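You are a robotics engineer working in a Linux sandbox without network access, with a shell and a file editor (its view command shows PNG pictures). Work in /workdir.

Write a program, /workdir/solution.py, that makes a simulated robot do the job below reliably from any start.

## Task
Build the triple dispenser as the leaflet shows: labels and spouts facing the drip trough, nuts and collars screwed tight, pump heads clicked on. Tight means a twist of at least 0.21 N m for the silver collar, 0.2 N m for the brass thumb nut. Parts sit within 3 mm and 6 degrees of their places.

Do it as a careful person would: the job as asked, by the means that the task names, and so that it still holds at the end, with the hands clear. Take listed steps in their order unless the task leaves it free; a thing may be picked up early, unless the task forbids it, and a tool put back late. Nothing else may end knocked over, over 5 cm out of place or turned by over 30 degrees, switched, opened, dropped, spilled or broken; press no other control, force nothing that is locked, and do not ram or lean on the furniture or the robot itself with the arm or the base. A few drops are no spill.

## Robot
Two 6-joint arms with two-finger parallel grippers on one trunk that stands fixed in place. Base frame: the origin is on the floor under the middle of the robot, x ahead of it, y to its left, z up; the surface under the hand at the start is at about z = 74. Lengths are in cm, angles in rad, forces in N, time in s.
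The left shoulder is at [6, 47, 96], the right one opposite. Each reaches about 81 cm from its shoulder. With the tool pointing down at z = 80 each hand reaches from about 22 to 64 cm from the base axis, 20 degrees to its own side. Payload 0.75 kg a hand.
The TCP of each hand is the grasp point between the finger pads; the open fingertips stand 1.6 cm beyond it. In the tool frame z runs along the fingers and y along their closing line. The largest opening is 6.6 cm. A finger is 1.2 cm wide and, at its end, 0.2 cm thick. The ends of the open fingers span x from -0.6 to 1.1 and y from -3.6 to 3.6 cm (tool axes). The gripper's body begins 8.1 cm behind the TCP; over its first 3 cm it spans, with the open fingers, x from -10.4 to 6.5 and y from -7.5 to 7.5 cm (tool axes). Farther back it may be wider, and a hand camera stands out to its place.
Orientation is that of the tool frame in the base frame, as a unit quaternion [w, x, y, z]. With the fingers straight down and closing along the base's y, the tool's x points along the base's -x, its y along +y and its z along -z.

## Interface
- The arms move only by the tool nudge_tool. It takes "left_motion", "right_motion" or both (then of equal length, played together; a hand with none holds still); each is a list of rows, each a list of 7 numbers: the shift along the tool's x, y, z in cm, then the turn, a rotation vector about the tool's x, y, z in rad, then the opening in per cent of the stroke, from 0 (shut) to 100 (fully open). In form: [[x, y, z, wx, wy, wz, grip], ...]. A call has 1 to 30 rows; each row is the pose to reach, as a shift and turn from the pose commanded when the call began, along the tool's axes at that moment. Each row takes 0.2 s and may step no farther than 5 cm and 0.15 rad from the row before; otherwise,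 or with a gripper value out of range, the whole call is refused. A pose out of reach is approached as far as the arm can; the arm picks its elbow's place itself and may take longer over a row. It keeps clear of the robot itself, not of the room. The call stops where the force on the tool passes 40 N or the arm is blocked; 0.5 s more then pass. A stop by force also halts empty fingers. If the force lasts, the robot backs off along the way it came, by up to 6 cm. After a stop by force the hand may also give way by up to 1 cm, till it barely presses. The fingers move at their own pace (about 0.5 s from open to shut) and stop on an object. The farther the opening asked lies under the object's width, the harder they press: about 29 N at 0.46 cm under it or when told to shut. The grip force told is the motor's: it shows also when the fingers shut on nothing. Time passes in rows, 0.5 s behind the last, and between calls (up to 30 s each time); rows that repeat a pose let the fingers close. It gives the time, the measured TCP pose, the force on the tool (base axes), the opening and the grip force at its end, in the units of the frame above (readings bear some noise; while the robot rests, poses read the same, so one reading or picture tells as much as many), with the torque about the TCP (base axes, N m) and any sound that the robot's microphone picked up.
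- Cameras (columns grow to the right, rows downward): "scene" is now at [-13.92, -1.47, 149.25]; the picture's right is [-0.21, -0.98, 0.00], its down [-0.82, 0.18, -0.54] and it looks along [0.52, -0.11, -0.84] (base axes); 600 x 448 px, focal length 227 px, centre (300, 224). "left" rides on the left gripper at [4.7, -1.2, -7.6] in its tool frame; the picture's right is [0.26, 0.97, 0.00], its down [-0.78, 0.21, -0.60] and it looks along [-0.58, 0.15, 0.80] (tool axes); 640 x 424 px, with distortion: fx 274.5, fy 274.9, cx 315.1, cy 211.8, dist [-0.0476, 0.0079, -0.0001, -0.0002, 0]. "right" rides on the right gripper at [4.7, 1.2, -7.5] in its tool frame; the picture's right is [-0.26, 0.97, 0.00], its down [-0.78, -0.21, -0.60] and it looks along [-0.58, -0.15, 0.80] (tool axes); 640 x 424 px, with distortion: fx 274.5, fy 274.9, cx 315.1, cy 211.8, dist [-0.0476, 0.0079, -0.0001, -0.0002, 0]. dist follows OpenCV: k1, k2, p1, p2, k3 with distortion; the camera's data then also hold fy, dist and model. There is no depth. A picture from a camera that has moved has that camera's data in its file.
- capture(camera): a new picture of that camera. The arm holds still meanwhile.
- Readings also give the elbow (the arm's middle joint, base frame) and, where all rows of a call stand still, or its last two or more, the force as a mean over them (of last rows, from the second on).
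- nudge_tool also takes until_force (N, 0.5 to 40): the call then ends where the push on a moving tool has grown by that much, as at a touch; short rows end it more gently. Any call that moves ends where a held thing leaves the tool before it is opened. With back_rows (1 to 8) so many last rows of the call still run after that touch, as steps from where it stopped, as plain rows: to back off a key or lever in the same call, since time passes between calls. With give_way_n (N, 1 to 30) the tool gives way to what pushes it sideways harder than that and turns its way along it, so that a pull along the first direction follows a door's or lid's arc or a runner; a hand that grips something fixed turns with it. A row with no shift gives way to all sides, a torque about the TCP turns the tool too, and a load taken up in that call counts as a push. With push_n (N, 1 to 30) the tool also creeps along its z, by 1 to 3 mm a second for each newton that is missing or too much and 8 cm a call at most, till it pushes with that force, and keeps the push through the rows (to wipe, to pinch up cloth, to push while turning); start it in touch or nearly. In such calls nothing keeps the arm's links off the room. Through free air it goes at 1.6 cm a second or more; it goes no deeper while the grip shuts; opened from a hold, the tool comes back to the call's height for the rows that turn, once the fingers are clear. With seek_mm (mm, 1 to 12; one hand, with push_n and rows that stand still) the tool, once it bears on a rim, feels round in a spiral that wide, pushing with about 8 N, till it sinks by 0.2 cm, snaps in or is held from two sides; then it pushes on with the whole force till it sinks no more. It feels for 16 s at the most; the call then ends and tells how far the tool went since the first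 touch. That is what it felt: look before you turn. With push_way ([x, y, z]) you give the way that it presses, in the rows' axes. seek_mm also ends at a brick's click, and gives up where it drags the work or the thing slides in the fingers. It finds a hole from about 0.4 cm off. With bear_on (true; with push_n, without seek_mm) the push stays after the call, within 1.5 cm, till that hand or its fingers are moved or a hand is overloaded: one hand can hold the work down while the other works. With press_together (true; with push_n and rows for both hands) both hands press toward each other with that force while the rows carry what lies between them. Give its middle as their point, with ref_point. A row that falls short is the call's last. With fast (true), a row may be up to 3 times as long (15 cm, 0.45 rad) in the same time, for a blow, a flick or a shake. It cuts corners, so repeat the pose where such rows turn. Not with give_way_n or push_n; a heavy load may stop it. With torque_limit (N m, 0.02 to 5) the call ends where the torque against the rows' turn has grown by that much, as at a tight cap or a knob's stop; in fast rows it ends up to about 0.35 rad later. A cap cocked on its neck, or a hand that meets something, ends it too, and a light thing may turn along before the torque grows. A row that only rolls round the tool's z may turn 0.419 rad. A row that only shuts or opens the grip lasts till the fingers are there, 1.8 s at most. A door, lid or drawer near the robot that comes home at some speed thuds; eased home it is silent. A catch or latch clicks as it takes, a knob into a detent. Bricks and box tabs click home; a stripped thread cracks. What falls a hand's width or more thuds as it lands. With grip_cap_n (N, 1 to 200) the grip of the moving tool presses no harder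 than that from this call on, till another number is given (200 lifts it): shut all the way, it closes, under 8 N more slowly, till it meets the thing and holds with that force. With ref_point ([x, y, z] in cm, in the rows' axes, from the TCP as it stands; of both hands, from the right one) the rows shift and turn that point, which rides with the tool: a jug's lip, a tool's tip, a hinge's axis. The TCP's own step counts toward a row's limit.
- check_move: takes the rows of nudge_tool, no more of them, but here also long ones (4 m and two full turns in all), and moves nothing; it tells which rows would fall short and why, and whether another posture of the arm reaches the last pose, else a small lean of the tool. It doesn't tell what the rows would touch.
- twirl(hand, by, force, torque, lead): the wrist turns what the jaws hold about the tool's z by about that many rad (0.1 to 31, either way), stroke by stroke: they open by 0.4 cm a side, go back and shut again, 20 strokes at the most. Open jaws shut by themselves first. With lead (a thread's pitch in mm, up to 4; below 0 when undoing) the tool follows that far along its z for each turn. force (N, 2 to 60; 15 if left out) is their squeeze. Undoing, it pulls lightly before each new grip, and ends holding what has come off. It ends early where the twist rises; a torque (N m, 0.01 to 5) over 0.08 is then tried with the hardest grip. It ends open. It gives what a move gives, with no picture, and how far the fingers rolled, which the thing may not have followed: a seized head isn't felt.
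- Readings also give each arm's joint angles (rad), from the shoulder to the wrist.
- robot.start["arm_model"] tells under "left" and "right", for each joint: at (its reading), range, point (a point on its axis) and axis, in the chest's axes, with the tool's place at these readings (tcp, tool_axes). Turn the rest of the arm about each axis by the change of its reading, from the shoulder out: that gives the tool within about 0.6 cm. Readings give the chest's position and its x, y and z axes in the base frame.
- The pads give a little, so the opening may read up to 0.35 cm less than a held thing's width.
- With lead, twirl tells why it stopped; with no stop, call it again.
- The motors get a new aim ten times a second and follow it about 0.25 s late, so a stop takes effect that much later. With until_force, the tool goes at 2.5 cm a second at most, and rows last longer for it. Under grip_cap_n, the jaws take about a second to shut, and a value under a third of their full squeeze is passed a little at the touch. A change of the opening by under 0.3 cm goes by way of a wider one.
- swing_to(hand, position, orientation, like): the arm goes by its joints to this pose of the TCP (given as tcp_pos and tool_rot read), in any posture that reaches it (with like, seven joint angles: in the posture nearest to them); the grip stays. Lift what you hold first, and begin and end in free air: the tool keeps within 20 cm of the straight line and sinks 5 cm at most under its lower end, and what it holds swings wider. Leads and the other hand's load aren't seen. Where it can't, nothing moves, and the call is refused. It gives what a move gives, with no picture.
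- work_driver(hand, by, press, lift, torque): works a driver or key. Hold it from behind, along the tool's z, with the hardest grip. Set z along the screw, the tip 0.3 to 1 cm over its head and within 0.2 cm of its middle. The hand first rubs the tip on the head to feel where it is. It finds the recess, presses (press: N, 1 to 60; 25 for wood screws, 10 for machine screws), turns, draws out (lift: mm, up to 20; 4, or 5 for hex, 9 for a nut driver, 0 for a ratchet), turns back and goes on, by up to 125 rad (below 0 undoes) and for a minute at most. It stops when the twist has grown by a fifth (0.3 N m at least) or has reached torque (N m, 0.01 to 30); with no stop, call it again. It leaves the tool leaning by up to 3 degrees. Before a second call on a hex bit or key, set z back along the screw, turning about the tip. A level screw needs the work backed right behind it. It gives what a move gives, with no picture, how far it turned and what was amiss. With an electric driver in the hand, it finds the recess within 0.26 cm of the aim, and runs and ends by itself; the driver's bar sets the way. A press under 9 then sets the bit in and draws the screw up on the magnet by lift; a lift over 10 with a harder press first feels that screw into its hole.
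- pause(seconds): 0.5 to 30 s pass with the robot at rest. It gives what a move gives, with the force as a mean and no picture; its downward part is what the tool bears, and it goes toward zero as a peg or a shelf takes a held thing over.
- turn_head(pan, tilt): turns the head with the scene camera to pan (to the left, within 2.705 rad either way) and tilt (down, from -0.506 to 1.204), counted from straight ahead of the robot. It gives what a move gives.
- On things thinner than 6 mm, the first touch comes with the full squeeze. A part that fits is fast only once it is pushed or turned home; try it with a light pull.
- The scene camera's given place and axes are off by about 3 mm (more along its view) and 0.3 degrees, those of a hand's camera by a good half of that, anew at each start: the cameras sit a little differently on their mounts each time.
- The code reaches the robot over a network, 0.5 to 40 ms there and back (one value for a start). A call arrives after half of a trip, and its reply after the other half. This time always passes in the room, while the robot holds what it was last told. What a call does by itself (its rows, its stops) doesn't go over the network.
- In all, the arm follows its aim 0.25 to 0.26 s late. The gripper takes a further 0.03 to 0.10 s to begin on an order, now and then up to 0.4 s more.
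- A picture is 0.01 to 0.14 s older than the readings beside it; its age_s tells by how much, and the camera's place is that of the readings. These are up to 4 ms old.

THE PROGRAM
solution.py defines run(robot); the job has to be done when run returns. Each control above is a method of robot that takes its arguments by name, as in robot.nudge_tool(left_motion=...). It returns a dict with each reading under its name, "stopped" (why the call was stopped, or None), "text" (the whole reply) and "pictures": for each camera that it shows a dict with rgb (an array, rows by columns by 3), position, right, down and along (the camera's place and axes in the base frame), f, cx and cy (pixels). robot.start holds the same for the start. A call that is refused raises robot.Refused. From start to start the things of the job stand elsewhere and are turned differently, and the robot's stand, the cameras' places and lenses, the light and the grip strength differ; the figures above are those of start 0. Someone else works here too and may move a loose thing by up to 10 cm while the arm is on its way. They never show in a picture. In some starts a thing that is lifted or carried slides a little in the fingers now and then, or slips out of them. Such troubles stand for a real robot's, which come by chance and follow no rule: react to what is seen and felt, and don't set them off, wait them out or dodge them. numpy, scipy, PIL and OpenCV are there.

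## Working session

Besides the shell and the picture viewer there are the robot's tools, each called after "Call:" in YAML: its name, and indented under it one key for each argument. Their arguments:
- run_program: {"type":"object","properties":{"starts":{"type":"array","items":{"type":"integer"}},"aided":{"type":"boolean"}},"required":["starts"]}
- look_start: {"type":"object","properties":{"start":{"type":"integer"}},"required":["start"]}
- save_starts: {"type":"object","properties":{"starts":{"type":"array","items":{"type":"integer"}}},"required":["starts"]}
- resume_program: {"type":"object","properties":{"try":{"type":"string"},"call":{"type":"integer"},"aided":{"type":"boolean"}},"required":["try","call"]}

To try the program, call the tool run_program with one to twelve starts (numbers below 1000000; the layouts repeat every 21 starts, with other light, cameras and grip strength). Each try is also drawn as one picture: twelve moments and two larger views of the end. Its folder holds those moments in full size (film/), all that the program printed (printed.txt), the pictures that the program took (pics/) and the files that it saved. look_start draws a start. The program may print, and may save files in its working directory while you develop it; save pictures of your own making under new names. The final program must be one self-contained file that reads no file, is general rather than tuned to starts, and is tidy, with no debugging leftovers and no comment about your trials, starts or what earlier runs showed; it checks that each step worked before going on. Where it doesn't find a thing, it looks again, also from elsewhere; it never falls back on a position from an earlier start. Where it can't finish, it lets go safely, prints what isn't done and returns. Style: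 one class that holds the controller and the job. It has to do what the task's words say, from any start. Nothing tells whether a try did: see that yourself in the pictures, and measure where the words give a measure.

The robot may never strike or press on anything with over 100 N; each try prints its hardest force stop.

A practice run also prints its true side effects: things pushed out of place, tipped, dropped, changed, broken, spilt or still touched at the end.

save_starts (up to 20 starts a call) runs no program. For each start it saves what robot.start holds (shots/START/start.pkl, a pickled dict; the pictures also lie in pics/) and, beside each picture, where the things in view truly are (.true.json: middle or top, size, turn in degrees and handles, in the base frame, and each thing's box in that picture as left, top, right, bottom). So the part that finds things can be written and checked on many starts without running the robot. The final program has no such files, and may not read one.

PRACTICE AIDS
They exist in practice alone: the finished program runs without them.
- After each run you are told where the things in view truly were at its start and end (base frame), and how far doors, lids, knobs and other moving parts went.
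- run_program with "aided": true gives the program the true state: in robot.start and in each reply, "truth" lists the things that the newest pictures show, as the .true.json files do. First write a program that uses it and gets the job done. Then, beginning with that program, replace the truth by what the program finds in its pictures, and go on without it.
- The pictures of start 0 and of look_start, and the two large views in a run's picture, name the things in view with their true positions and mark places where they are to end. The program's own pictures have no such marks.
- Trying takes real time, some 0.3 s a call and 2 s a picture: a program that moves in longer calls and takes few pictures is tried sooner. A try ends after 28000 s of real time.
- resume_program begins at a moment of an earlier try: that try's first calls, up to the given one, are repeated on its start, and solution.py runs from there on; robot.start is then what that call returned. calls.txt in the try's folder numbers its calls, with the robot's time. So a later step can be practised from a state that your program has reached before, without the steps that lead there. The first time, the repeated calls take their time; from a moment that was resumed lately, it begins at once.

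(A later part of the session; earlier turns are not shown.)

Call:
run_program:
  starts: [20,53,61,66,67,68,69,70,71,72,73,75]
  aided: true

```text
start 20: the program ran to its end; ended at 2579 s after 1481 calls; force stops 0; side effects: none; picture: runs/026_start20/film.png
truly, at the start (base frame, cm): dispenser rack middle [46.5, -13.8, 80.2], turned -91.0 degrees; shampoo bottle middle [31.8, -13.8, 80.3], turned -11.0 degrees; white pump middle [53.2, -36.4, 81.5], turned 85.0 degrees; conditioner bottle middle [47.1, 24.6, 80.3], turned -55.0 degrees; white pump middle [52.7, -41.9, 81.5], turned 85.0 degrees; body wash bottle middle [61.1, 23.4, 80.3], turned -45.0 degrees; white pump middle [52.3, -47.4, 81.5], turned 85.0 degrees; spacer sleeve middle [45.7, 11.8, 78.3], turned 110.0 degrees; spacer sleeve middle [35.0, 27.9, 78.3], turned 54.0 degrees; lock bar middle [62.1, -6.2, 75.6], turned -96.0 degrees; drip trough middle [35.9, -29.8, 75.3], turned -86.0 degrees; drip grid middle [28.4, -44.5, 75.7], turned -83.0 degrees; silver collar middle [63.5, -43.6, 74.9], turned -134.0 degrees; black pump head middle [57.9, -28.9, 75.0], turned 85.0 degrees; silver collar middle [47.1, -63.1, 74.9], turned 129.0 degrees; black pump head middle [64.1, -51.5, 75.0], turned -86.0 degrees
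truly, at the end (base frame, cm): dispenser rack middle [33.2, -8.9, 80.2], turned -94.0 degrees; shampoo bottle middle [36.0, -2.1, 81.1], turned -96.0 degrees; white pump middle [36.0, -2.1, 84.1], turned 129.0 degrees; conditioner bottle middle [35.5, -9.0, 81.1], turned -96.0 degrees; white pump middle [35.4, -8.9, 84.1], turned 119.0 degrees; body wash bottle middle [34.9, -16.0, 81.1], turned -96.0 degrees; spacer sleeve middle [34.5, -21.8, 80.5], turned 63.0 degrees; spacer sleeve middle [36.5, 3.7, 80.5], turned 23.0 degrees; lock bar middle [35.5, -9.0, 85.0], turned 85.0 degrees; drip trough middle [29.9, -8.5, 76.1], turned -95.0 degrees; drip grid middle [29.9, -8.4, 76.9], turned -94.0 degrees; silver collar middle [36.0, -2.1, 87.0], turned -88.0 degrees; black pump head middle [57.9, -28.9, 75.0], turned 85.0 degrees; silver collar middle [34.9, -16.0, 87.0], turned 176.0 degrees; black pump head middle [31.7, -13.9, 77.9], turned 152.0 degrees; silver collar middle [35.5, -9.0, 87.0], turned -50.0 degrees
Giving up: the right arm has no free way.
Not fitted: 3 x head
>sh >tr D D ^ t g >bo b c s >sl x ~ s s >ba ~ b >nu MISPLACE <the nut is not where it should be> seek:nut <the nut is not where it should be> seek:nut <the nut is not where it should be> seek:nut <the nut is not where it should be> seek:nut <the nut is not where it should be> seek:nut <the nut is not where it should be> seek:nut <the nut is not where it should be> seek:nut x ? n x n p p ? ~ p x c ~ c c MISPLACE <the head is not where it should be> seek:head <the head is not to be found> seek:head right:head <the right arm has no free way> right:head <the right arm has no free way> right:head <the right arm has no free way> right:head <the right arm has no free way> right:head <the right arm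 has no free way> right:head <the right arm has no free way> right:head <the head is not where it should be> seek:head right:head <the right arm has no free way> | anchors 15 real 4194 cpu 592 MB 330

start 53: the program ran to its end; ended at 3027 s after 1711 calls; force stops 0; side effects: none; picture: runs/026_start53/film.png
truly, at the start (base frame, cm): dispenser rack middle [45.9, 3.3, 80.2], turned 83.0 degrees; shampoo bottle middle [44.6, 24.0, 80.3], turned -81.0 degrees; white pump middle [56.9, -24.1, 81.5], turned 93.0 degrees; conditioner bottle middle [57.7, 28.2, 80.3], turned 175.0 degrees; white pump middle [57.2, -29.6, 81.5], turned 93.0 degrees; body wash bottle middle [37.6, 34.9, 80.3], turned 33.0 degrees; white pump middle [57.5, -35.1, 81.5], turned 93.0 degrees; spacer sleeve middle [27.3, 45.5, 78.3], turned 79.0 degrees; spacer sleeve middle [51.3, 33.7, 78.3], turned 86.0 degrees; lock bar middle [60.7, 8.4, 75.6], turned -97.0 degrees; drip trough middle [32.4, 11.1, 75.3], turned -93.0 degrees; drip grid middle [37.8, -38.5, 75.7], turned 156.0 degrees; silver collar middle [67.5, -15.9, 74.9], turned 0.0 degrees; black pump head middle [48.8, -15.1, 75.0], turned 93.0 degrees; silver collar middle [61.0, -15.8, 74.9], turned 58.0 degrees; black pump head middle [30.4, -21.0, 75.0], turned -5.0 degrees
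truly, at the end (base frame, cm): dispenser rack middle [35.4, -6.2, 80.2], turned 94.0 degrees; shampoo bottle middle [33.7, -13.3, 81.1], turned 92.0 degrees; white pump middle [32.7, 0.7, 84.1], turned 124.0 degrees; conditioner bottle middle [33.2, -6.3, 81.1], turned 92.0 degrees; white pump middle [33.2, -6.3, 84.1], turned 122.0 degrees; body wash bottle middle [32.8, 0.7, 81.1], turned 92.0 degrees; spacer sleeve middle [32.4, 6.4, 80.5], turned 33.0 degrees; spacer sleeve middle [34.0, -19.1, 80.5], turned 79.0 degrees; lock bar middle [33.3, -6.4, 85.0], turned -86.0 degrees; drip trough middle [39.0, -6.0, 76.1], turned 94.0 degrees; silver collar middle [33.2, -6.3, 87.0], turned -52.0 degrees; black pump head middle [59.7, -20.1, 74.9], turned -36.0 degrees; silver collar middle [32.8, 0.7, 87.0], turned 102.0 degrees; black pump head middle [35.4, -13.1, 90.7], turned 94.0 degrees; silver collar middle [33.7, -13.3, 87.0], turned 15.0 degrees; black pump head middle [44.9, -29.1, 75.0], turned 164.0 degrees
Giving up: the head is not where it should be.
Not fitted: 2 x head
>tr >he >he >he >co D D t g ~ s c b >sl MISPLACE <the sleeve is not where it should be> seek:sleeve x ~ s x ~ s <the bar slipped from the fingers> seek:bar ~ ~ ~ b >nu x n x ~ ~ n p p x ~ <the pump has swung in the fingers> ~ ~ ~ ~ <the pump has swung in the fingers> p c D >co c c h MISPLACE <the head is not where it should be> seek:head <the head is not where it should be> seek:head <the head is not where it should be> seek:head <the head is not where it should be> seek:head <the head is not where it should be> seek:head <the head is not where it should be> seek:head <the head is not where it should be> seek:head <the head is not where it should be> seek:head <the head is not where it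 should be> seek:head <the head is not where it should be> | anchors 24 real 4859 cpu 593 MB 336

start 61: the program ran to its end; ended at 1055 s after 595 calls; force stops 0; side effects: none; picture: runs/026_start61/film.png
truly, at the start (base frame, cm): dispenser rack middle [43.6, -7.5, 80.2], turned -89.0 degrees; shampoo bottle middle [44.1, 16.2, 80.3], turned 159.0 degrees; white pump middle [60.6, -29.2, 81.5], turned 86.0 degrees; conditioner bottle middle [28.5, 15.2, 80.3], turned -17.0 degrees; white pump middle [60.2, -34.7, 81.5], turned 86.0 degrees; body wash bottle middle [51.4, 39.1, 80.3], turned -96.0 degrees; white pump middle [59.8, -40.1, 81.5], turned 86.0 degrees; spacer sleeve middle [33.4, 26.2, 78.3], turned 97.0 degrees; spacer sleeve middle [37.8, 33.6, 78.3], turned 74.0 degrees; lock bar middle [55.4, -8.9, 75.6], turned -86.0 degrees; drip trough middle [31.6, -6.6, 75.3], turned -88.0 degrees; drip grid middle [27.4, -38.5, 75.7], turned -87.0 degrees; silver collar middle [32.4, -21.2, 74.9], turned 23.0 degrees; black pump head middle [51.4, -55.4, 75.0], turned 90.0 degrees; silver collar middle [37.1, -28.8, 74.9], turned -111.0 degrees; black pump head middle [39.7, -39.2, 75.0], turned -22.0 degrees
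truly, at the end (base frame, cm): dispenser rack middle [32.9, -7.7, 80.2], turned -92.0 degrees; shampoo bottle middle [35.4, -0.7, 81.1], turned -92.0 degrees; white pump middle [60.6, -29.2, 81.5], turned 86.0 degrees; conditioner bottle middle [35.2, -7.7, 81.1], turned -94.0 degrees; white pump middle [60.2, -34.7, 81.5], turned 86.0 degrees; body wash bottle middle [35.0, -14.8, 81.1], turned -92.0 degrees; white pump middle [59.8, -40.1, 81.5], turned 86.0 degrees; spacer sleeve middle [34.8, -20.5, 80.5], turned 28.0 degrees; spacer sleeve middle [35.6, 5.0, 80.5], turned 27.0 degrees; lock bar middle [35.3, -7.6, 85.0], turned 88.0 degrees; drip trough middle [29.6, -7.5, 76.1], turned -92.0 degrees; drip grid middle [29.6, -7.3, 77.1], turned -92.0 degrees; silver collar middle [50.1, -38.0, 74.9], turned 114.0 degrees; black pump head middle [51.4, -55.4, 75.0], turned 90.0 degrees; silver collar middle [37.1, -28.8, 74.9], turned -111.0 degrees; black pump head middle [39.7, -39.2, 75.0], turned -22.0 degrees
Giving up: the nut is not where it should be.
Not fitted: 2 x nut, 3 x pump, 3 x collar, 3 x head
>tr >co >nu D t g b c s >sl x ~ s x ~ s ~ b >nu MISPLACE <the nut is not where it should be> seek:nut <the nut is not where it should be> seek:nut <the nut is not where it should be> seek:nut <the nut is not where it should be> seek:nut <the nut is not where it should be> seek:nut <the nut is not where it should be> seek:nut <the nut is not where it should be> seek:nut <the nut is not where it should be> seek:nut <the nut is not where it should be> seek:nut <the nut is not where it should be> | anchors 3 real 1772 cpu 213 MB 296

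start 66: the program ran to its end; ended at 2239 s after 1336 calls; force stops 0; side effects: none; picture: runs/026_start66/film.png
truly, at the start (base frame, cm): dispenser rack middle [46.4, -12.6, 80.2], turned 83.0 degrees; shampoo bottle middle [32.6, 2.9, 80.3], turned -49.0 degrees; white pump middle [50.9, -39.1, 81.5], turned 98.0 degrees; conditioner bottle middle [29.8, 23.8, 80.3], turned -154.0 degrees; white pump middle [51.7, -44.6, 81.5], turned 98.0 degrees; body wash bottle middle [56.2, 9.2, 80.3], turned 123.0 degrees; white pump middle [52.5, -50.0, 81.5], turned 98.0 degrees; spacer sleeve middle [38.3, 11.1, 78.3], turned 61.0 degrees; spacer sleeve middle [41.8, 29.6, 78.3], turned 53.0 degrees; lock bar middle [61.2, -12.8, 75.6], turned -90.0 degrees; drip trough middle [31.2, -21.0, 75.3], turned -70.0 degrees; drip grid middle [27.7, -46.5, 75.7], turned -94.0 degrees; silver collar middle [61.5, -33.0, 74.9], turned -95.0 degrees; black pump head middle [37.6, -36.6, 75.0], turned 34.0 degrees; silver collar middle [34.4, -44.7, 74.9], turned -79.0 degrees; black pump head middle [35.7, -55.0, 75.0], turned 151.0 degrees
truly, at the end (base frame, cm): dispenser rack middle [35.9, -7.2, 80.2], turned 91.0 degrees; shampoo bottle middle [33.8, -14.1, 81.1], turned 91.0 degrees; white pump middle [33.5, -0.1, 84.1], turned 155.0 degrees; conditioner bottle middle [33.7, -7.1, 81.1], turned 91.0 degrees; white pump middle [33.7, -7.2, 84.1], turned 117.0 degrees; body wash bottle middle [33.5, -0.2, 81.1], turned 91.0 degrees; white pump middle [33.8, -14.1, 84.1], turned 150.0 degrees; spacer sleeve middle [33.9, -20.0, 80.5], turned -75.0 degrees; spacer sleeve middle [33.4, 5.5, 80.5], turned 29.0 degrees; lock bar middle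 [33.7, -7.1, 85.0], turned -89.0 degrees; drip trough middle [39.3, -7.1, 76.1], turned 91.0 degrees; drip grid middle [39.3, -7.0, 76.9], turned -89.0 degrees; silver collar middle [33.5, -0.2, 87.0], turned -34.0 degrees; black pump head middle [35.2, -0.1, 90.7], turned 91.0 degrees; silver collar middle [33.7, -7.1, 87.0], turned -43.0 degrees; black pump head middle [35.5, -14.1, 90.7], turned 91.0 degrees
The dispenser is built.
>sh >tr D <the trough has swung in the fingers> >tr <the trough is not where it should be> seek:trough t g >sh s c b x ~ s x ~ s ~ b x ~ ~ n MISPLACE <the nut is not where it should be> seek:nut x <the nut has swung in the fingers> >nu n x p x ~ <the pump has swung in the fingers> p x p c c c ~ h x ~ ~ h h | anchors 18 real 3927 cpu 450 MB 298

start 67: the program ran to its end; ended at 2422 s after 1405 calls; force stops 0; side effects: pump head on the floor; picture: runs/026_start67/film.png
truly, at the start (base frame, cm): dispenser rack middle [45.1, 6.0, 80.2], turned -93.0 degrees; shampoo bottle middle [28.8, 28.6, 80.3], turned 4.0 degrees; white pump middle [56.2, -20.1, 81.5], turned 81.0 degrees; conditioner bottle middle [39.1, 52.8, 80.3], turned -166.0 degrees; white pump middle [55.4, -25.5, 81.5], turned 81.0 degrees; body wash bottle middle [47.8, 27.7, 80.3], turned 96.0 degrees; white pump middle [54.5, -30.9, 81.5], turned 81.0 degrees; spacer sleeve middle [46.0, 34.4, 78.3], turned 51.0 degrees; spacer sleeve middle [34.7, 33.5, 78.3], turned 109.0 degrees; lock bar middle [59.2, 9.2, 75.6], turned -100.0 degrees; drip trough middle [32.1, 0.4, 75.3], turned 87.0 degrees; drip grid middle [39.9, -42.6, 75.7], turned -8.0 degrees; silver collar middle [44.2, -20.5, 74.9], turned -77.0 degrees; black pump head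 middle [35.0, -16.0, 75.0], turned 106.0 degrees; silver collar middle [33.1, -25.4, 74.9], turned -169.0 degrees; black pump head middle [56.9, -9.6, 75.0], turned 90.0 degrees
truly, at the end (base frame, cm): dispenser rack middle [32.3, -6.7, 80.2], turned -91.0 degrees; shampoo bottle middle [34.6, 0.4, 81.1], turned -91.0 degrees; white pump middle [34.6, 0.4, 84.1], turned 109.0 degrees; conditioner bottle middle [34.6, -6.7, 81.1], turned -92.0 degrees; white pump middle [34.6, -6.7, 84.1], turned 115.0 degrees; body wash bottle middle [34.4, -13.8, 81.1], turned -91.0 degrees; white pump middle [34.5, -13.7, 84.1], turned 108.0 degrees; spacer sleeve middle [34.7, 6.1, 80.5], turned 0.0 degrees; spacer sleeve middle [34.5, -19.5, 80.5], turned 150.0 degrees; lock bar middle [34.6, -6.8, 85.0], turned -90.0 degrees; drip trough middle [28.9, -6.6, 76.1], turned 89.0 degrees; drip grid middle [29.0, -6.5, 76.9], turned 89.0 degrees; silver collar middle [34.6, 0.4, 87.0], turned -71.0 degrees; black pump head middle [32.7, -13.8, 90.7], turned -90.0 degrees; silver collar middle [34.6, -6.7, 87.0], turned 124.0 degrees; black pump head middle [56.9, -9.6, 75.0], turned 90.0 degrees
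Giving up: the right arm has no free way.
Not fitted: 2 x head
>tr >he D <the trough is not where it should be> seek:trough t g ~ b c s >sl x ~ s x ~ s <the fingers do not get around the bar> >ba b x ~ ~ n x ~ n p x ~ p x ? ~ p c ~ c c x ~ ~ h MISPLACE <the head does not sit right> <the head is not where it should be> seek:head <the head is not to be found> seek:head right:head <the right arm has no free way> right:head <the right arm has no free way> right:head <the right arm has no free way> right:head <the right arm has no free way> right:head <the right arm has no free way> right:head <the right arm has no free way> right:head <the right arm has no free way> | anchors 21 real 4025 cpu 518 MB 353

start 68: the program ran to its end; ended at 2793 s after 1595 calls; force stops 0; side effects: pump head on the floor; picture: runs/026_start68/film.png
truly, at the start (base frame, cm): dispenser rack middle [53.2, -0.7, 80.2], turned -93.0 degrees; shampoo bottle middle [33.3, 5.9, 80.3], turned 103.0 degrees; white pump middle [60.5, -39.8, 81.5], turned 61.0 degrees; conditioner bottle middle [36.9, 37.0, 80.3], turned 132.0 degrees; white pump middle [57.8, -44.6, 81.5], turned 61.0 degrees; body wash bottle middle [66.7, 23.2, 80.3], turned 107.0 degrees; white pump middle [55.2, -49.4, 81.5], turned 61.0 degrees; spacer sleeve middle [39.4, 17.0, 78.3], turned 83.0 degrees; spacer sleeve middle [46.7, 27.8, 78.3], turned 74.0 degrees; lock bar middle [68.3, -15.4, 75.6], turned -91.0 degrees; drip trough middle [39.0, -10.2, 75.3], turned 70.0 degrees; drip grid middle [32.4, -48.1, 75.7], turned 77.0 degrees; silver collar middle [43.7, -40.9, 74.9], turned 80.0 degrees; black pump head middle [39.1, -25.6, 75.0], turned -155.0 degrees; silver collar middle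 [56.8, -25.3, 74.9], turned -42.0 degrees; black pump head middle [32.1, -33.7, 75.0], turned 24.0 degrees
truly, at the end (base frame, cm): dispenser rack middle [34.9, -9.5, 80.2], turned -95.0 degrees; shampoo bottle middle [37.8, -2.8, 81.1], turned -96.0 degrees; white pump middle [37.8, -2.8, 84.1], turned 118.0 degrees; conditioner bottle middle [37.2, -9.7, 81.1], turned -96.0 degrees; white pump middle [37.3, -9.8, 84.1], turned 121.0 degrees; body wash bottle middle [36.6, -16.7, 81.1], turned -96.0 degrees; white pump middle [36.6, -16.7, 84.1], turned 100.0 degrees; spacer sleeve middle [36.0, -22.5, 80.5], turned 41.0 degrees; spacer sleeve middle [38.4, 2.9, 80.5], turned 28.0 degrees; lock bar middle [37.2, -9.7, 85.0], turned 84.0 degrees; drip trough middle [31.6, -9.1, 76.1], turned 85.0 degrees; drip grid middle [31.7, -9.1, 76.9], turned 85.0 degrees; silver collar middle [36.6, -16.7, 87.0], turned 107.0 degrees; black pump head middle [40.5, -29.0, 75.0], turned 148.0 degrees; silver collar middle [37.8, -2.8, 87.0], turned -28.0 degrees; black pump head middle [19.0, -14.9, 1.0], turned -25.0 degrees
Giving up: the head is not where it should be.
Not fitted: 3 x head
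>sh >tr >he >co >nu D ^ t g >bo b c s >sl x ~ s x ~ s >ba ~ b MISPLACE <the nut is not where it should be> seek:nut <the nut is not to be found> seek:nut right:nut >nu seek:nut right:nut >nu seek:nut right:nut >nu seek:nut right:nut >nu seek:nut x ~ n x ~ n x ~ p x ~ p p x c c c MISPLACE <the head is not where it should be> seek:head <the head is not where it should be> seek:head <the head is not where it should be> seek:head <the head is not where it should be> seek:head <the head is not where it should be> seek:head <the head is not where it should be> seek:head <the head is not where it should be> seek:head <the head is not where it should be> seek:head <the head is not where it should be> seek:head <the head is not where it should be> | anchors 21 real 4431 cpu 547 MB 332

start 69: the program ran to its end; ended at 1623 s after 972 calls; force stops 0; side effects: rack nut on the floor; picture: runs/026_start69/film.png
truly, at the start (base frame, cm): dispenser rack middle [47.5, -1.0, 80.2], turned -87.0 degrees; shampoo bottle middle [60.6, 15.0, 80.3], turned -13.0 degrees; white pump middle [50.2, -28.3, 81.5], turned 83.0 degrees; conditioner bottle middle [26.3, 18.3, 80.3], turned 166.0 degrees; white pump middle [49.5, -33.8, 81.5], turned 83.0 degrees; body wash bottle middle [63.9, 23.9, 80.3], turned -65.0 degrees; white pump middle [48.9, -39.3, 81.5], turned 83.0 degrees; spacer sleeve middle [29.3, 35.0, 78.3], turned 69.0 degrees; spacer sleeve middle [35.2, 36.9, 78.3], turned 81.0 degrees; lock bar middle [61.1, -4.6, 75.6], turned -89.0 degrees; drip trough middle [34.9, 6.3, 75.3], turned -78.0 degrees; drip grid middle [38.0, -27.7, 75.7], turned 113.0 degrees; silver collar middle [70.3, -33.5, 74.9], turned -29.0 degrees; black pump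 head middle [65.1, -51.1, 75.0], turned -18.0 degrees; silver collar middle [57.8, -24.6, 74.9], turned 3.0 degrees; black pump head middle [51.7, -49.4, 75.0], turned -14.0 degrees
truly, at the end (base frame, cm): dispenser rack middle [32.9, -8.2, 80.2], turned -93.0 degrees; shampoo bottle middle [35.6, -1.4, 81.1], turned -93.0 degrees; white pump middle [50.2, -28.3, 81.5], turned 83.0 degrees; conditioner bottle middle [35.1, -8.3, 81.1], turned -94.0 degrees; white pump middle [49.5, -33.8, 81.5], turned 83.0 degrees; body wash bottle middle [34.8, -15.3, 81.1], turned -94.0 degrees; white pump middle [48.9, -39.3, 81.5], turned 83.0 degrees; spacer sleeve middle [34.5, -21.0, 80.5], turned -3.0 degrees; spacer sleeve middle [35.9, 4.4, 80.5], turned 57.0 degrees; lock bar middle [35.2, -8.2, 85.0], turned -94.0 degrees; drip trough middle [29.5, -8.0, 76.1], turned -93.0 degrees; drip grid middle [29.6, -7.8, 76.9], turned 87.0 degrees; silver collar middle [70.3, -33.5, 74.9], turned -29.0 degrees; black pump head middle [65.1, -51.1, 75.0], turned -18.0 degrees; silver collar middle [57.8, -24.6, 74.9], turned 3.0 degrees; black pump head middle [51.7, -49.4, 75.0], turned -14.0 degrees
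Giving up: the nut is not to be found.
Not fitted: 1 x nut, 3 x pump, 3 x collar, 3 x head
>gr >tr D ^ ~ t g b ~ c s >sl x ~ s MISPLACE <the sleeve is not where it should be> seek:sleeve x ~ s >ba b >nu x ~ n <the nut slipped from the fingers> seek:nut <the nut is not to be found> seek:nut <the nut is not to be found> seek:nut <the nut is not to be found> seek:nut <the nut is not to be found> seek:nut <the nut is not to be found> seek:nut <the nut is not to be found> seek:nut <the nut is not to be found> seek:nut <the nut is not to be found> seek:nut <the nut is not to be found> | anchors 13 real 2610 cpu 311 MB 303

start 70: the program ran to its end; ended at 1095 s after 606 calls; force stops 0; side effects: none; picture: runs/026_start70/film.png
truly, at the start (base frame, cm): dispenser rack middle [46.8, 4.0, 80.2], turned -92.0 degrees; shampoo bottle middle [31.1, 44.0, 80.3], turned 15.0 degrees; white pump middle [57.3, -19.7, 81.5], turned 88.0 degrees; conditioner bottle middle [31.3, 16.9, 80.3], turned -133.0 degrees; white pump middle [57.0, -25.2, 81.5], turned 88.0 degrees; body wash bottle middle [50.9, 27.6, 80.3], turned -167.0 degrees; white pump middle [56.8, -30.7, 81.5], turned 88.0 degrees; spacer sleeve middle [31.5, 33.9, 78.3], turned 105.0 degrees; spacer sleeve middle [44.6, 33.0, 78.3], turned 116.0 degrees; lock bar middle [60.8, 9.1, 75.6], turned -85.0 degrees; drip trough middle [31.5, -0.3, 75.3], turned 65.0 degrees; drip grid middle [28.1, -23.2, 75.7], turned -84.0 degrees; silver collar middle [36.8, -33.3, 74.9], turned 66.0 degrees; black pump head middle [42.2, -15.9, 75.0], turned 46.0 degrees; black pump head middle [34.6, -41.1, 75.0], turned 8.0 degrees; silver collar middle [40.2, -26.3, 74.9], turned -155.0 degrees
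truly, at the end (base frame, cm): dispenser rack middle [33.3, -6.3, 80.2], turned -89.0 degrees; shampoo bottle middle [35.5, 0.6, 81.1], turned -90.0 degrees; white pump middle [57.3, -19.7, 81.5], turned 88.0 degrees; conditioner bottle middle [35.5, -6.3, 81.1], turned -91.0 degrees; white pump middle [57.0, -25.2, 81.5], turned 88.0 degrees; body wash bottle middle [35.7, -13.4, 81.1], turned -89.0 degrees; white pump middle [56.8, -30.7, 81.5], turned 88.0 degrees; spacer sleeve middle [35.4, 6.4, 80.5], turned 62.0 degrees; spacer sleeve middle [35.7, -19.1, 80.5], turned 31.0 degrees; lock bar middle [35.6, -6.4, 85.0], turned -89.0 degrees; drip trough middle [29.9, -6.4, 76.1], turned 91.0 degrees; drip grid middle [29.9, -6.4, 76.9], turned -90.0 degrees; silver collar middle [36.8, -33.3, 74.9], turned 66.0 degrees; black pump head middle [32.1, -50.6, 75.0], turned 90.0 degrees; silver collar middle [65.2, -25.5, 74.9], turned -92.0 degrees; black pump head middle [34.6, -41.1, 75.0], turned 8.0 degrees
Giving up: the nut is not where it should be.
Not fitted: 2 x nut, 3 x pump, 3 x collar, 3 x head
>co >gr >tr >he D D t g ~ b ~ c s >sl x ~ s x ~ s ~ b >nu MISPLACE <the nut is not where it should be> seek:nut <the nut is not where it should be> seek:nut <the nut is not where it should be> seek:nut <the nut is not where it should be> seek:nut <the nut is not where it should be> seek:nut <the nut is not where it should be> seek:nut <the nut is not where it should be> seek:nut <the nut is not where it should be> seek:nut <the nut is not where it should be> seek:nut <the nut is not where it should be> | anchors 4 real 1777 cpu 211 MB 305

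start 71: the program ran to its end; ended at 1939 s after 954 calls; force stops 0; side effects: none; picture: runs/026_start71/film.png
truly, at the start (base frame, cm): dispenser rack middle [45.7, -8.7, 80.2], turned -86.0 degrees; shampoo bottle middle [63.4, 28.2, 80.3], turned -1.0 degrees; white pump middle [47.3, -29.8, 81.5], turned 109.0 degrees; conditioner bottle middle [35.6, 15.4, 80.3], turned -145.0 degrees; white pump middle [49.2, -35.0, 81.5], turned 109.0 degrees; body wash bottle middle [51.3, 13.2, 80.3], turned 3.0 degrees; white pump middle [51.0, -40.2, 81.5], turned 109.0 degrees; spacer sleeve middle [46.6, 24.0, 78.3], turned 91.0 degrees; spacer sleeve middle [33.3, 27.0, 78.3], turned 103.0 degrees; lock bar middle [60.0, -3.1, 75.6], turned -83.0 degrees; drip trough middle [33.2, -6.5, 75.3], turned -91.0 degrees; drip grid middle [33.3, -44.8, 75.7], turned 128.0 degrees; silver collar middle [60.5, -34.7, 74.9], turned -119.0 degrees; black pump head middle [26.0, -1.4, 75.0], turned -36.0 degrees; silver collar middle [31.1, -25.0, 74.9], turned 45.0 degrees; black pump head middle [37.8, -30.0, 75.0], turned -154.0 degrees
truly, at the end (base frame, cm): dispenser rack middle [33.2, -8.0, 80.2], turned -92.0 degrees; shampoo bottle middle [35.7, -1.1, 81.1], turned -91.0 degrees; white pump middle [47.3, -29.8, 81.5], turned 109.0 degrees; conditioner bottle middle [35.5, -8.2, 81.1], turned -92.0 degrees; white pump middle [49.2, -35.0, 81.5], turned 109.0 degrees; body wash bottle middle [35.3, -15.1, 81.1], turned -91.0 degrees; white pump middle [51.0, -40.2, 81.5], turned 109.0 degrees; spacer sleeve middle [34.9, -21.0, 80.5], turned 57.0 degrees; spacer sleeve middle [35.9, 4.6, 80.5], turned 71.0 degrees; lock bar middle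 [31.6, -7.3, 79.5], turned -89.0 degrees; drip trough middle [29.7, -8.0, 76.1], turned -92.0 degrees; drip grid middle [29.7, -7.8, 76.9], turned -92.0 degrees; silver collar middle [60.5, -34.7, 74.9], turned -119.0 degrees; black pump head middle [28.7, -57.4, 75.0], turned -119.0 degrees; silver collar middle [29.7, -30.8, 74.9], turned 30.0 degrees; black pump head middle [37.8, -30.0, 75.0], turned -154.0 degrees
Giving up: the bar is not to be found.
Not fitted: 1 x bar, 2 x nut, 3 x pump, 3 x collar, 3 x head
>tr >he >co D <the trough is not where it should be> seek:trough t g >bo ~ b c s >sl MISPLACE <the sleeve is not where it should be> seek:sleeve <the right arm has no free way> >sl x ~ s s >ba <the bar slipped from the fingers> seek:bar <the bar is not to be found> seek:bar <the bar is not to be found> seek:bar <the bar is not to be found> seek:bar <the bar is not to be found> seek:bar <the bar is not to be found> seek:bar <the bar is not to be found> seek:bar <the bar is not to be found> seek:bar <the bar is not to be found> seek:bar <the bar is not to be found> | anchors 10 real 2786 cpu 453 MB 333

start 72: the program ran to its end; ended at 1873 s after 1065 calls; force stops 0; side effects: none; picture: runs/026_start72/film.png
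truly, at the start (base frame, cm): dispenser rack middle [51.9, 2.3, 80.2], turned -95.0 degrees; shampoo bottle middle [62.6, 26.9, 80.3], turned -109.0 degrees; white pump middle [54.4, -19.4, 81.5], turned 91.0 degrees; conditioner bottle middle [47.9, 47.3, 80.3], turned 82.0 degrees; white pump middle [54.5, -24.9, 81.5], turned 91.0 degrees; body wash bottle middle [39.3, 32.3, 80.3], turned -72.0 degrees; white pump middle [54.6, -30.4, 81.5], turned 91.0 degrees; spacer sleeve middle [46.2, 29.3, 78.3], turned 86.0 degrees; spacer sleeve middle [55.9, 36.0, 78.3], turned 90.0 degrees; lock bar middle [64.4, 7.0, 75.6], turned -90.0 degrees; drip trough middle [39.3, 14.3, 75.3], turned -93.0 degrees; drip grid middle [43.6, -42.6, 75.7], turned 166.0 degrees; silver collar middle [70.9, -28.9, 74.9], turned -86.0 degrees; black pump head middle [45.6, -30.1, 75.0], turned -50.0 degrees; silver collar middle [35.0, -31.3, 74.9], turned 104.0 degrees; black pump head middle [28.2, -41.3, 75.0], turned -2.0 degrees
truly, at the end (base frame, cm): dispenser rack middle [35.4, -7.9, 80.2], turned -87.0 degrees; shampoo bottle middle [37.3, -0.8, 81.1], turned -87.0 degrees; white pump middle [37.5, -0.6, 84.1], turned 137.0 degrees; conditioner bottle middle [37.6, -7.7, 81.1], turned -88.0 degrees; white pump middle [37.8, -7.6, 84.1], turned 122.0 degrees; body wash bottle middle [38.0, -14.7, 81.1], turned -87.0 degrees; white pump middle [38.1, -14.5, 84.1], turned 123.0 degrees; spacer sleeve middle [38.2, -20.5, 80.5], turned 77.0 degrees; spacer sleeve middle [37.0, 5.0, 80.5], turned 52.0 degrees; lock bar middle [37.6, -7.8, 85.0], turned -87.0 degrees; drip trough middle [31.9, -8.1, 76.1], turned 93.0 degrees; drip grid middle [31.9, -8.0, 76.9], turned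 -87.0 degrees; silver collar middle [70.9, -28.9, 74.9], turned -86.0 degrees; black pump head middle [45.6, -30.1, 75.0], turned -50.0 degrees; silver collar middle [31.7, -2.2, 78.9], turned 97.0 degrees; black pump head middle [28.2, -41.3, 75.0], turned -2.0 degrees
Giving up: the fallen collar is out of reach.
Not fitted: 3 x collar, 3 x head
>tr >he D ^ ~ ~ t g >bo b c s >sl x ~ ~ s x ~ s >ba ~ b >nu n x ~ n <the pump is not where it should be> seek:stand p p p MISPLACE <the collar is not where it should be> seek:collar <the collar is not to be found> seek:collar right:collar <the fallen collar is out of reach> right:collar <the fallen collar is out of reach> right:collar <the fallen collar is out of reach> right:collar <the fallen collar is out of reach> right:collar <the fallen collar is out of reach> right:collar <the fallen collar is out of reach> right:collar <the fallen collar is out of reach> right:collar <the fallen collar is out of reach> | anchors 10 real 3052 cpu 433 MB 368

start 73: the program ran to its end; ended at 2019 s after 1200 calls; force stops 0; side effects: none; picture: runs/026_start73/film.png
truly, at the start (base frame, cm): dispenser rack middle [47.2, -5.2, 80.2], turned 95.0 degrees; shampoo bottle middle [32.3, 8.2, 80.3], turned -169.0 degrees; white pump middle [57.5, -33.6, 81.5], turned 87.0 degrees; conditioner bottle middle [46.9, 38.6, 80.3], turned 30.0 degrees; white pump middle [57.3, -39.1, 81.5], turned 87.0 degrees; body wash bottle middle [51.4, 16.7, 80.3], turned 114.0 degrees; white pump middle [57.0, -44.6, 81.5], turned 87.0 degrees; spacer sleeve middle [46.3, 30.2, 78.3], turned 118.0 degrees; spacer sleeve middle [37.5, 38.3, 78.3], turned 128.0 degrees; lock bar middle [63.7, -2.3, 75.6], turned -85.0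 degrees; drip trough middle [32.6, -8.1, 75.3], turned -87.0 degrees; drip grid middle [31.9, -39.8, 75.7], turned 109.0 degrees; silver collar middle [42.5, -31.4, 74.9], turned 172.0 degrees; black pump head middle [72.2, -28.1, 75.0], turned -98.0 degrees; silver collar middle [26.9, -5.4, 74.9], turned 176.0 degrees; black pump head middle [30.2, -24.0, 75.0], turned 137.0 degrees
truly, at the end (base frame, cm): dispenser rack middle [36.5, -7.7, 80.2], turned 89.0 degrees; shampoo bottle middle [34.3, -14.6, 81.1], turned 90.0 degrees; white pump middle [34.5, -0.6, 84.1], turned 134.0 degrees; conditioner bottle middle [34.2, -7.6, 81.1], turned 88.0 degrees; white pump middle [34.2, -7.5, 84.1], turned 132.0 degrees; body wash bottle middle [34.3, -0.7, 81.1], turned 89.0 degrees; white pump middle [34.5, -14.4, 84.1], turned 135.0 degrees; spacer sleeve middle [34.1, -20.5, 80.5], turned 77.0 degrees; spacer sleeve middle [34.4, 5.1, 80.5], turned 90.0 degrees; lock bar middle [34.4, -7.6, 85.0], turned 90.0 degrees; drip trough middle [40.0, -7.6, 76.1], turned -90.0 degrees; drip grid middle [40.0, -7.5, 76.9], turned 90.0 degrees; silver collar middle [42.5, -31.4, 74.9], turned 172.0 degrees; black pump head middle [72.2, -28.1, 75.0], turned -98.0 degrees; silver collar middle [26.7, -5.2, 74.9], turned 174.0 degrees; black pump head middle [61.8, -58.6, 75.0], turned 71.0 degrees
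Giving up: there is no way to move the collar.
Not fitted: 3 x collar, 3 x head
>sh >tr >he D ~ ~ t g >sh s c b >sl x ~ s <the sleeve slipped from the fingers> seek:sleeve x s D >ba b >nu x ~ <the nut is not where it should be> seek:nut <the nut is not to be found> seek:nut <the nut is not where it should be> seek:nut <the nut is not to be found> seek:nut right:nut >nu seek:nut ~ n x ~ ~ <the fingers do not get around the nut> n x ~ p p p MISPLACE <the collar is not where it should be> seek:collar <there is no way to move the collar> <there is no way to move the collar> <there is no way to move the collar> <there is no way to move the collar> <there is no way to move the collar> <there is no way to move the collar> <there is no way to move the collar> <there is no way to move the collar> <there is no way to move the collar> | anchors 14 real 3286 cpu 433 MB 308

start 75: the program ran to its end; ended at 1093 s after 655 calls; force stops 0; side effects: none; picture: runs/026_start75/film.png
truly, at the start (base frame, cm): dispenser rack middle [42.3, 6.0, 80.2], turned 101.0 degrees; shampoo bottle middle [62.5, 46.8, 80.3], turned 25.0 degrees; white pump middle [55.5, -27.4, 81.5], turned 72.0 degrees; conditioner bottle middle [54.0, 46.8, 80.3], turned -104.0 degrees; white pump middle [53.7, -32.6, 81.5], turned 72.0 degrees; body wash bottle middle [45.7, 36.1, 80.3], turned -6.0 degrees; white pump middle [52.0, -37.9, 81.5], turned 72.0 degrees; spacer sleeve middle [33.9, 43.6, 78.3], turned 123.0 degrees; spacer sleeve middle [38.3, 34.6, 78.3], turned 58.0 degrees; lock bar middle [58.6, 4.5, 75.6], turned -85.0 degrees; drip trough middle [36.3, -15.4, 75.3], turned 178.0 degrees; drip grid middle [29.1, -30.6, 75.7], turned -93.0 degrees; silver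 collar middle [43.2, -36.4, 74.9], turned 102.0 degrees; black pump head middle [52.3, -47.6, 75.0], turned -138.0 degrees; silver collar middle [51.0, -17.1, 74.9], turned 81.0 degrees; black pump head middle [37.4, -33.9, 75.0], turned 13.0 degrees
truly, at the end (base frame, cm): dispenser rack middle [37.8, -6.8, 80.2], turned 88.0 degrees; shampoo bottle middle [35.4, -13.7, 81.1], turned 88.0 degrees; white pump middle [55.5, -27.4, 81.5], turned 72.0 degrees; conditioner bottle middle [35.6, -6.8, 81.1], turned 87.0 degrees; white pump middle [53.7, -32.6, 81.5], turned 72.0 degrees; body wash bottle middle [35.9, 0.1, 81.1], turned 88.0 degrees; white pump middle [52.0, -37.9, 81.5], turned 72.0 degrees; spacer sleeve middle [36.0, 6.1, 80.5], turned 60.0 degrees; spacer sleeve middle [35.1, -19.5, 80.5], turned 7.0 degrees; lock bar middle [35.6, -6.8, 85.0], turned -92.0 degrees; drip trough middle [41.4, -6.9, 76.1], turned -92.0 degrees; drip grid middle [41.4, -6.7, 76.9], turned -92.0 degrees; silver collar middle [43.2, -36.4, 74.9], turned 102.0 degrees; black pump head middle [52.3, -47.6, 75.0], turned -138.0 degrees; silver collar middle [45.3, -27.8, 74.9], turned 153.0 degrees; black pump head middle [37.4, -33.9, 75.0], turned 13.0 degrees
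Giving up: the nut was not caught on its thread.
Not fitted: 2 x nut, 3 x pump, 3 x collar, 3 x head
>gr >tr D <the collar is not where it should be> seek:collar >co D ~ ~ ~ t g >sh s c b >sl x ~ s s b >nu MISPLACE <the nut is not where it should be> seek:nut <the nut was not caught on its thread> <the nut was not caught on its thread> <the nut was not caught on its thread> <the nut was not caught on its thread> <the nut was not caught on its thread> <the nut was not caught on its thread> <the nut was not caught on its thread> <the nut was not caught on its thread> <the nut was not caught on its thread> | anchors 5 real 1796 cpu 199 MB 297
```

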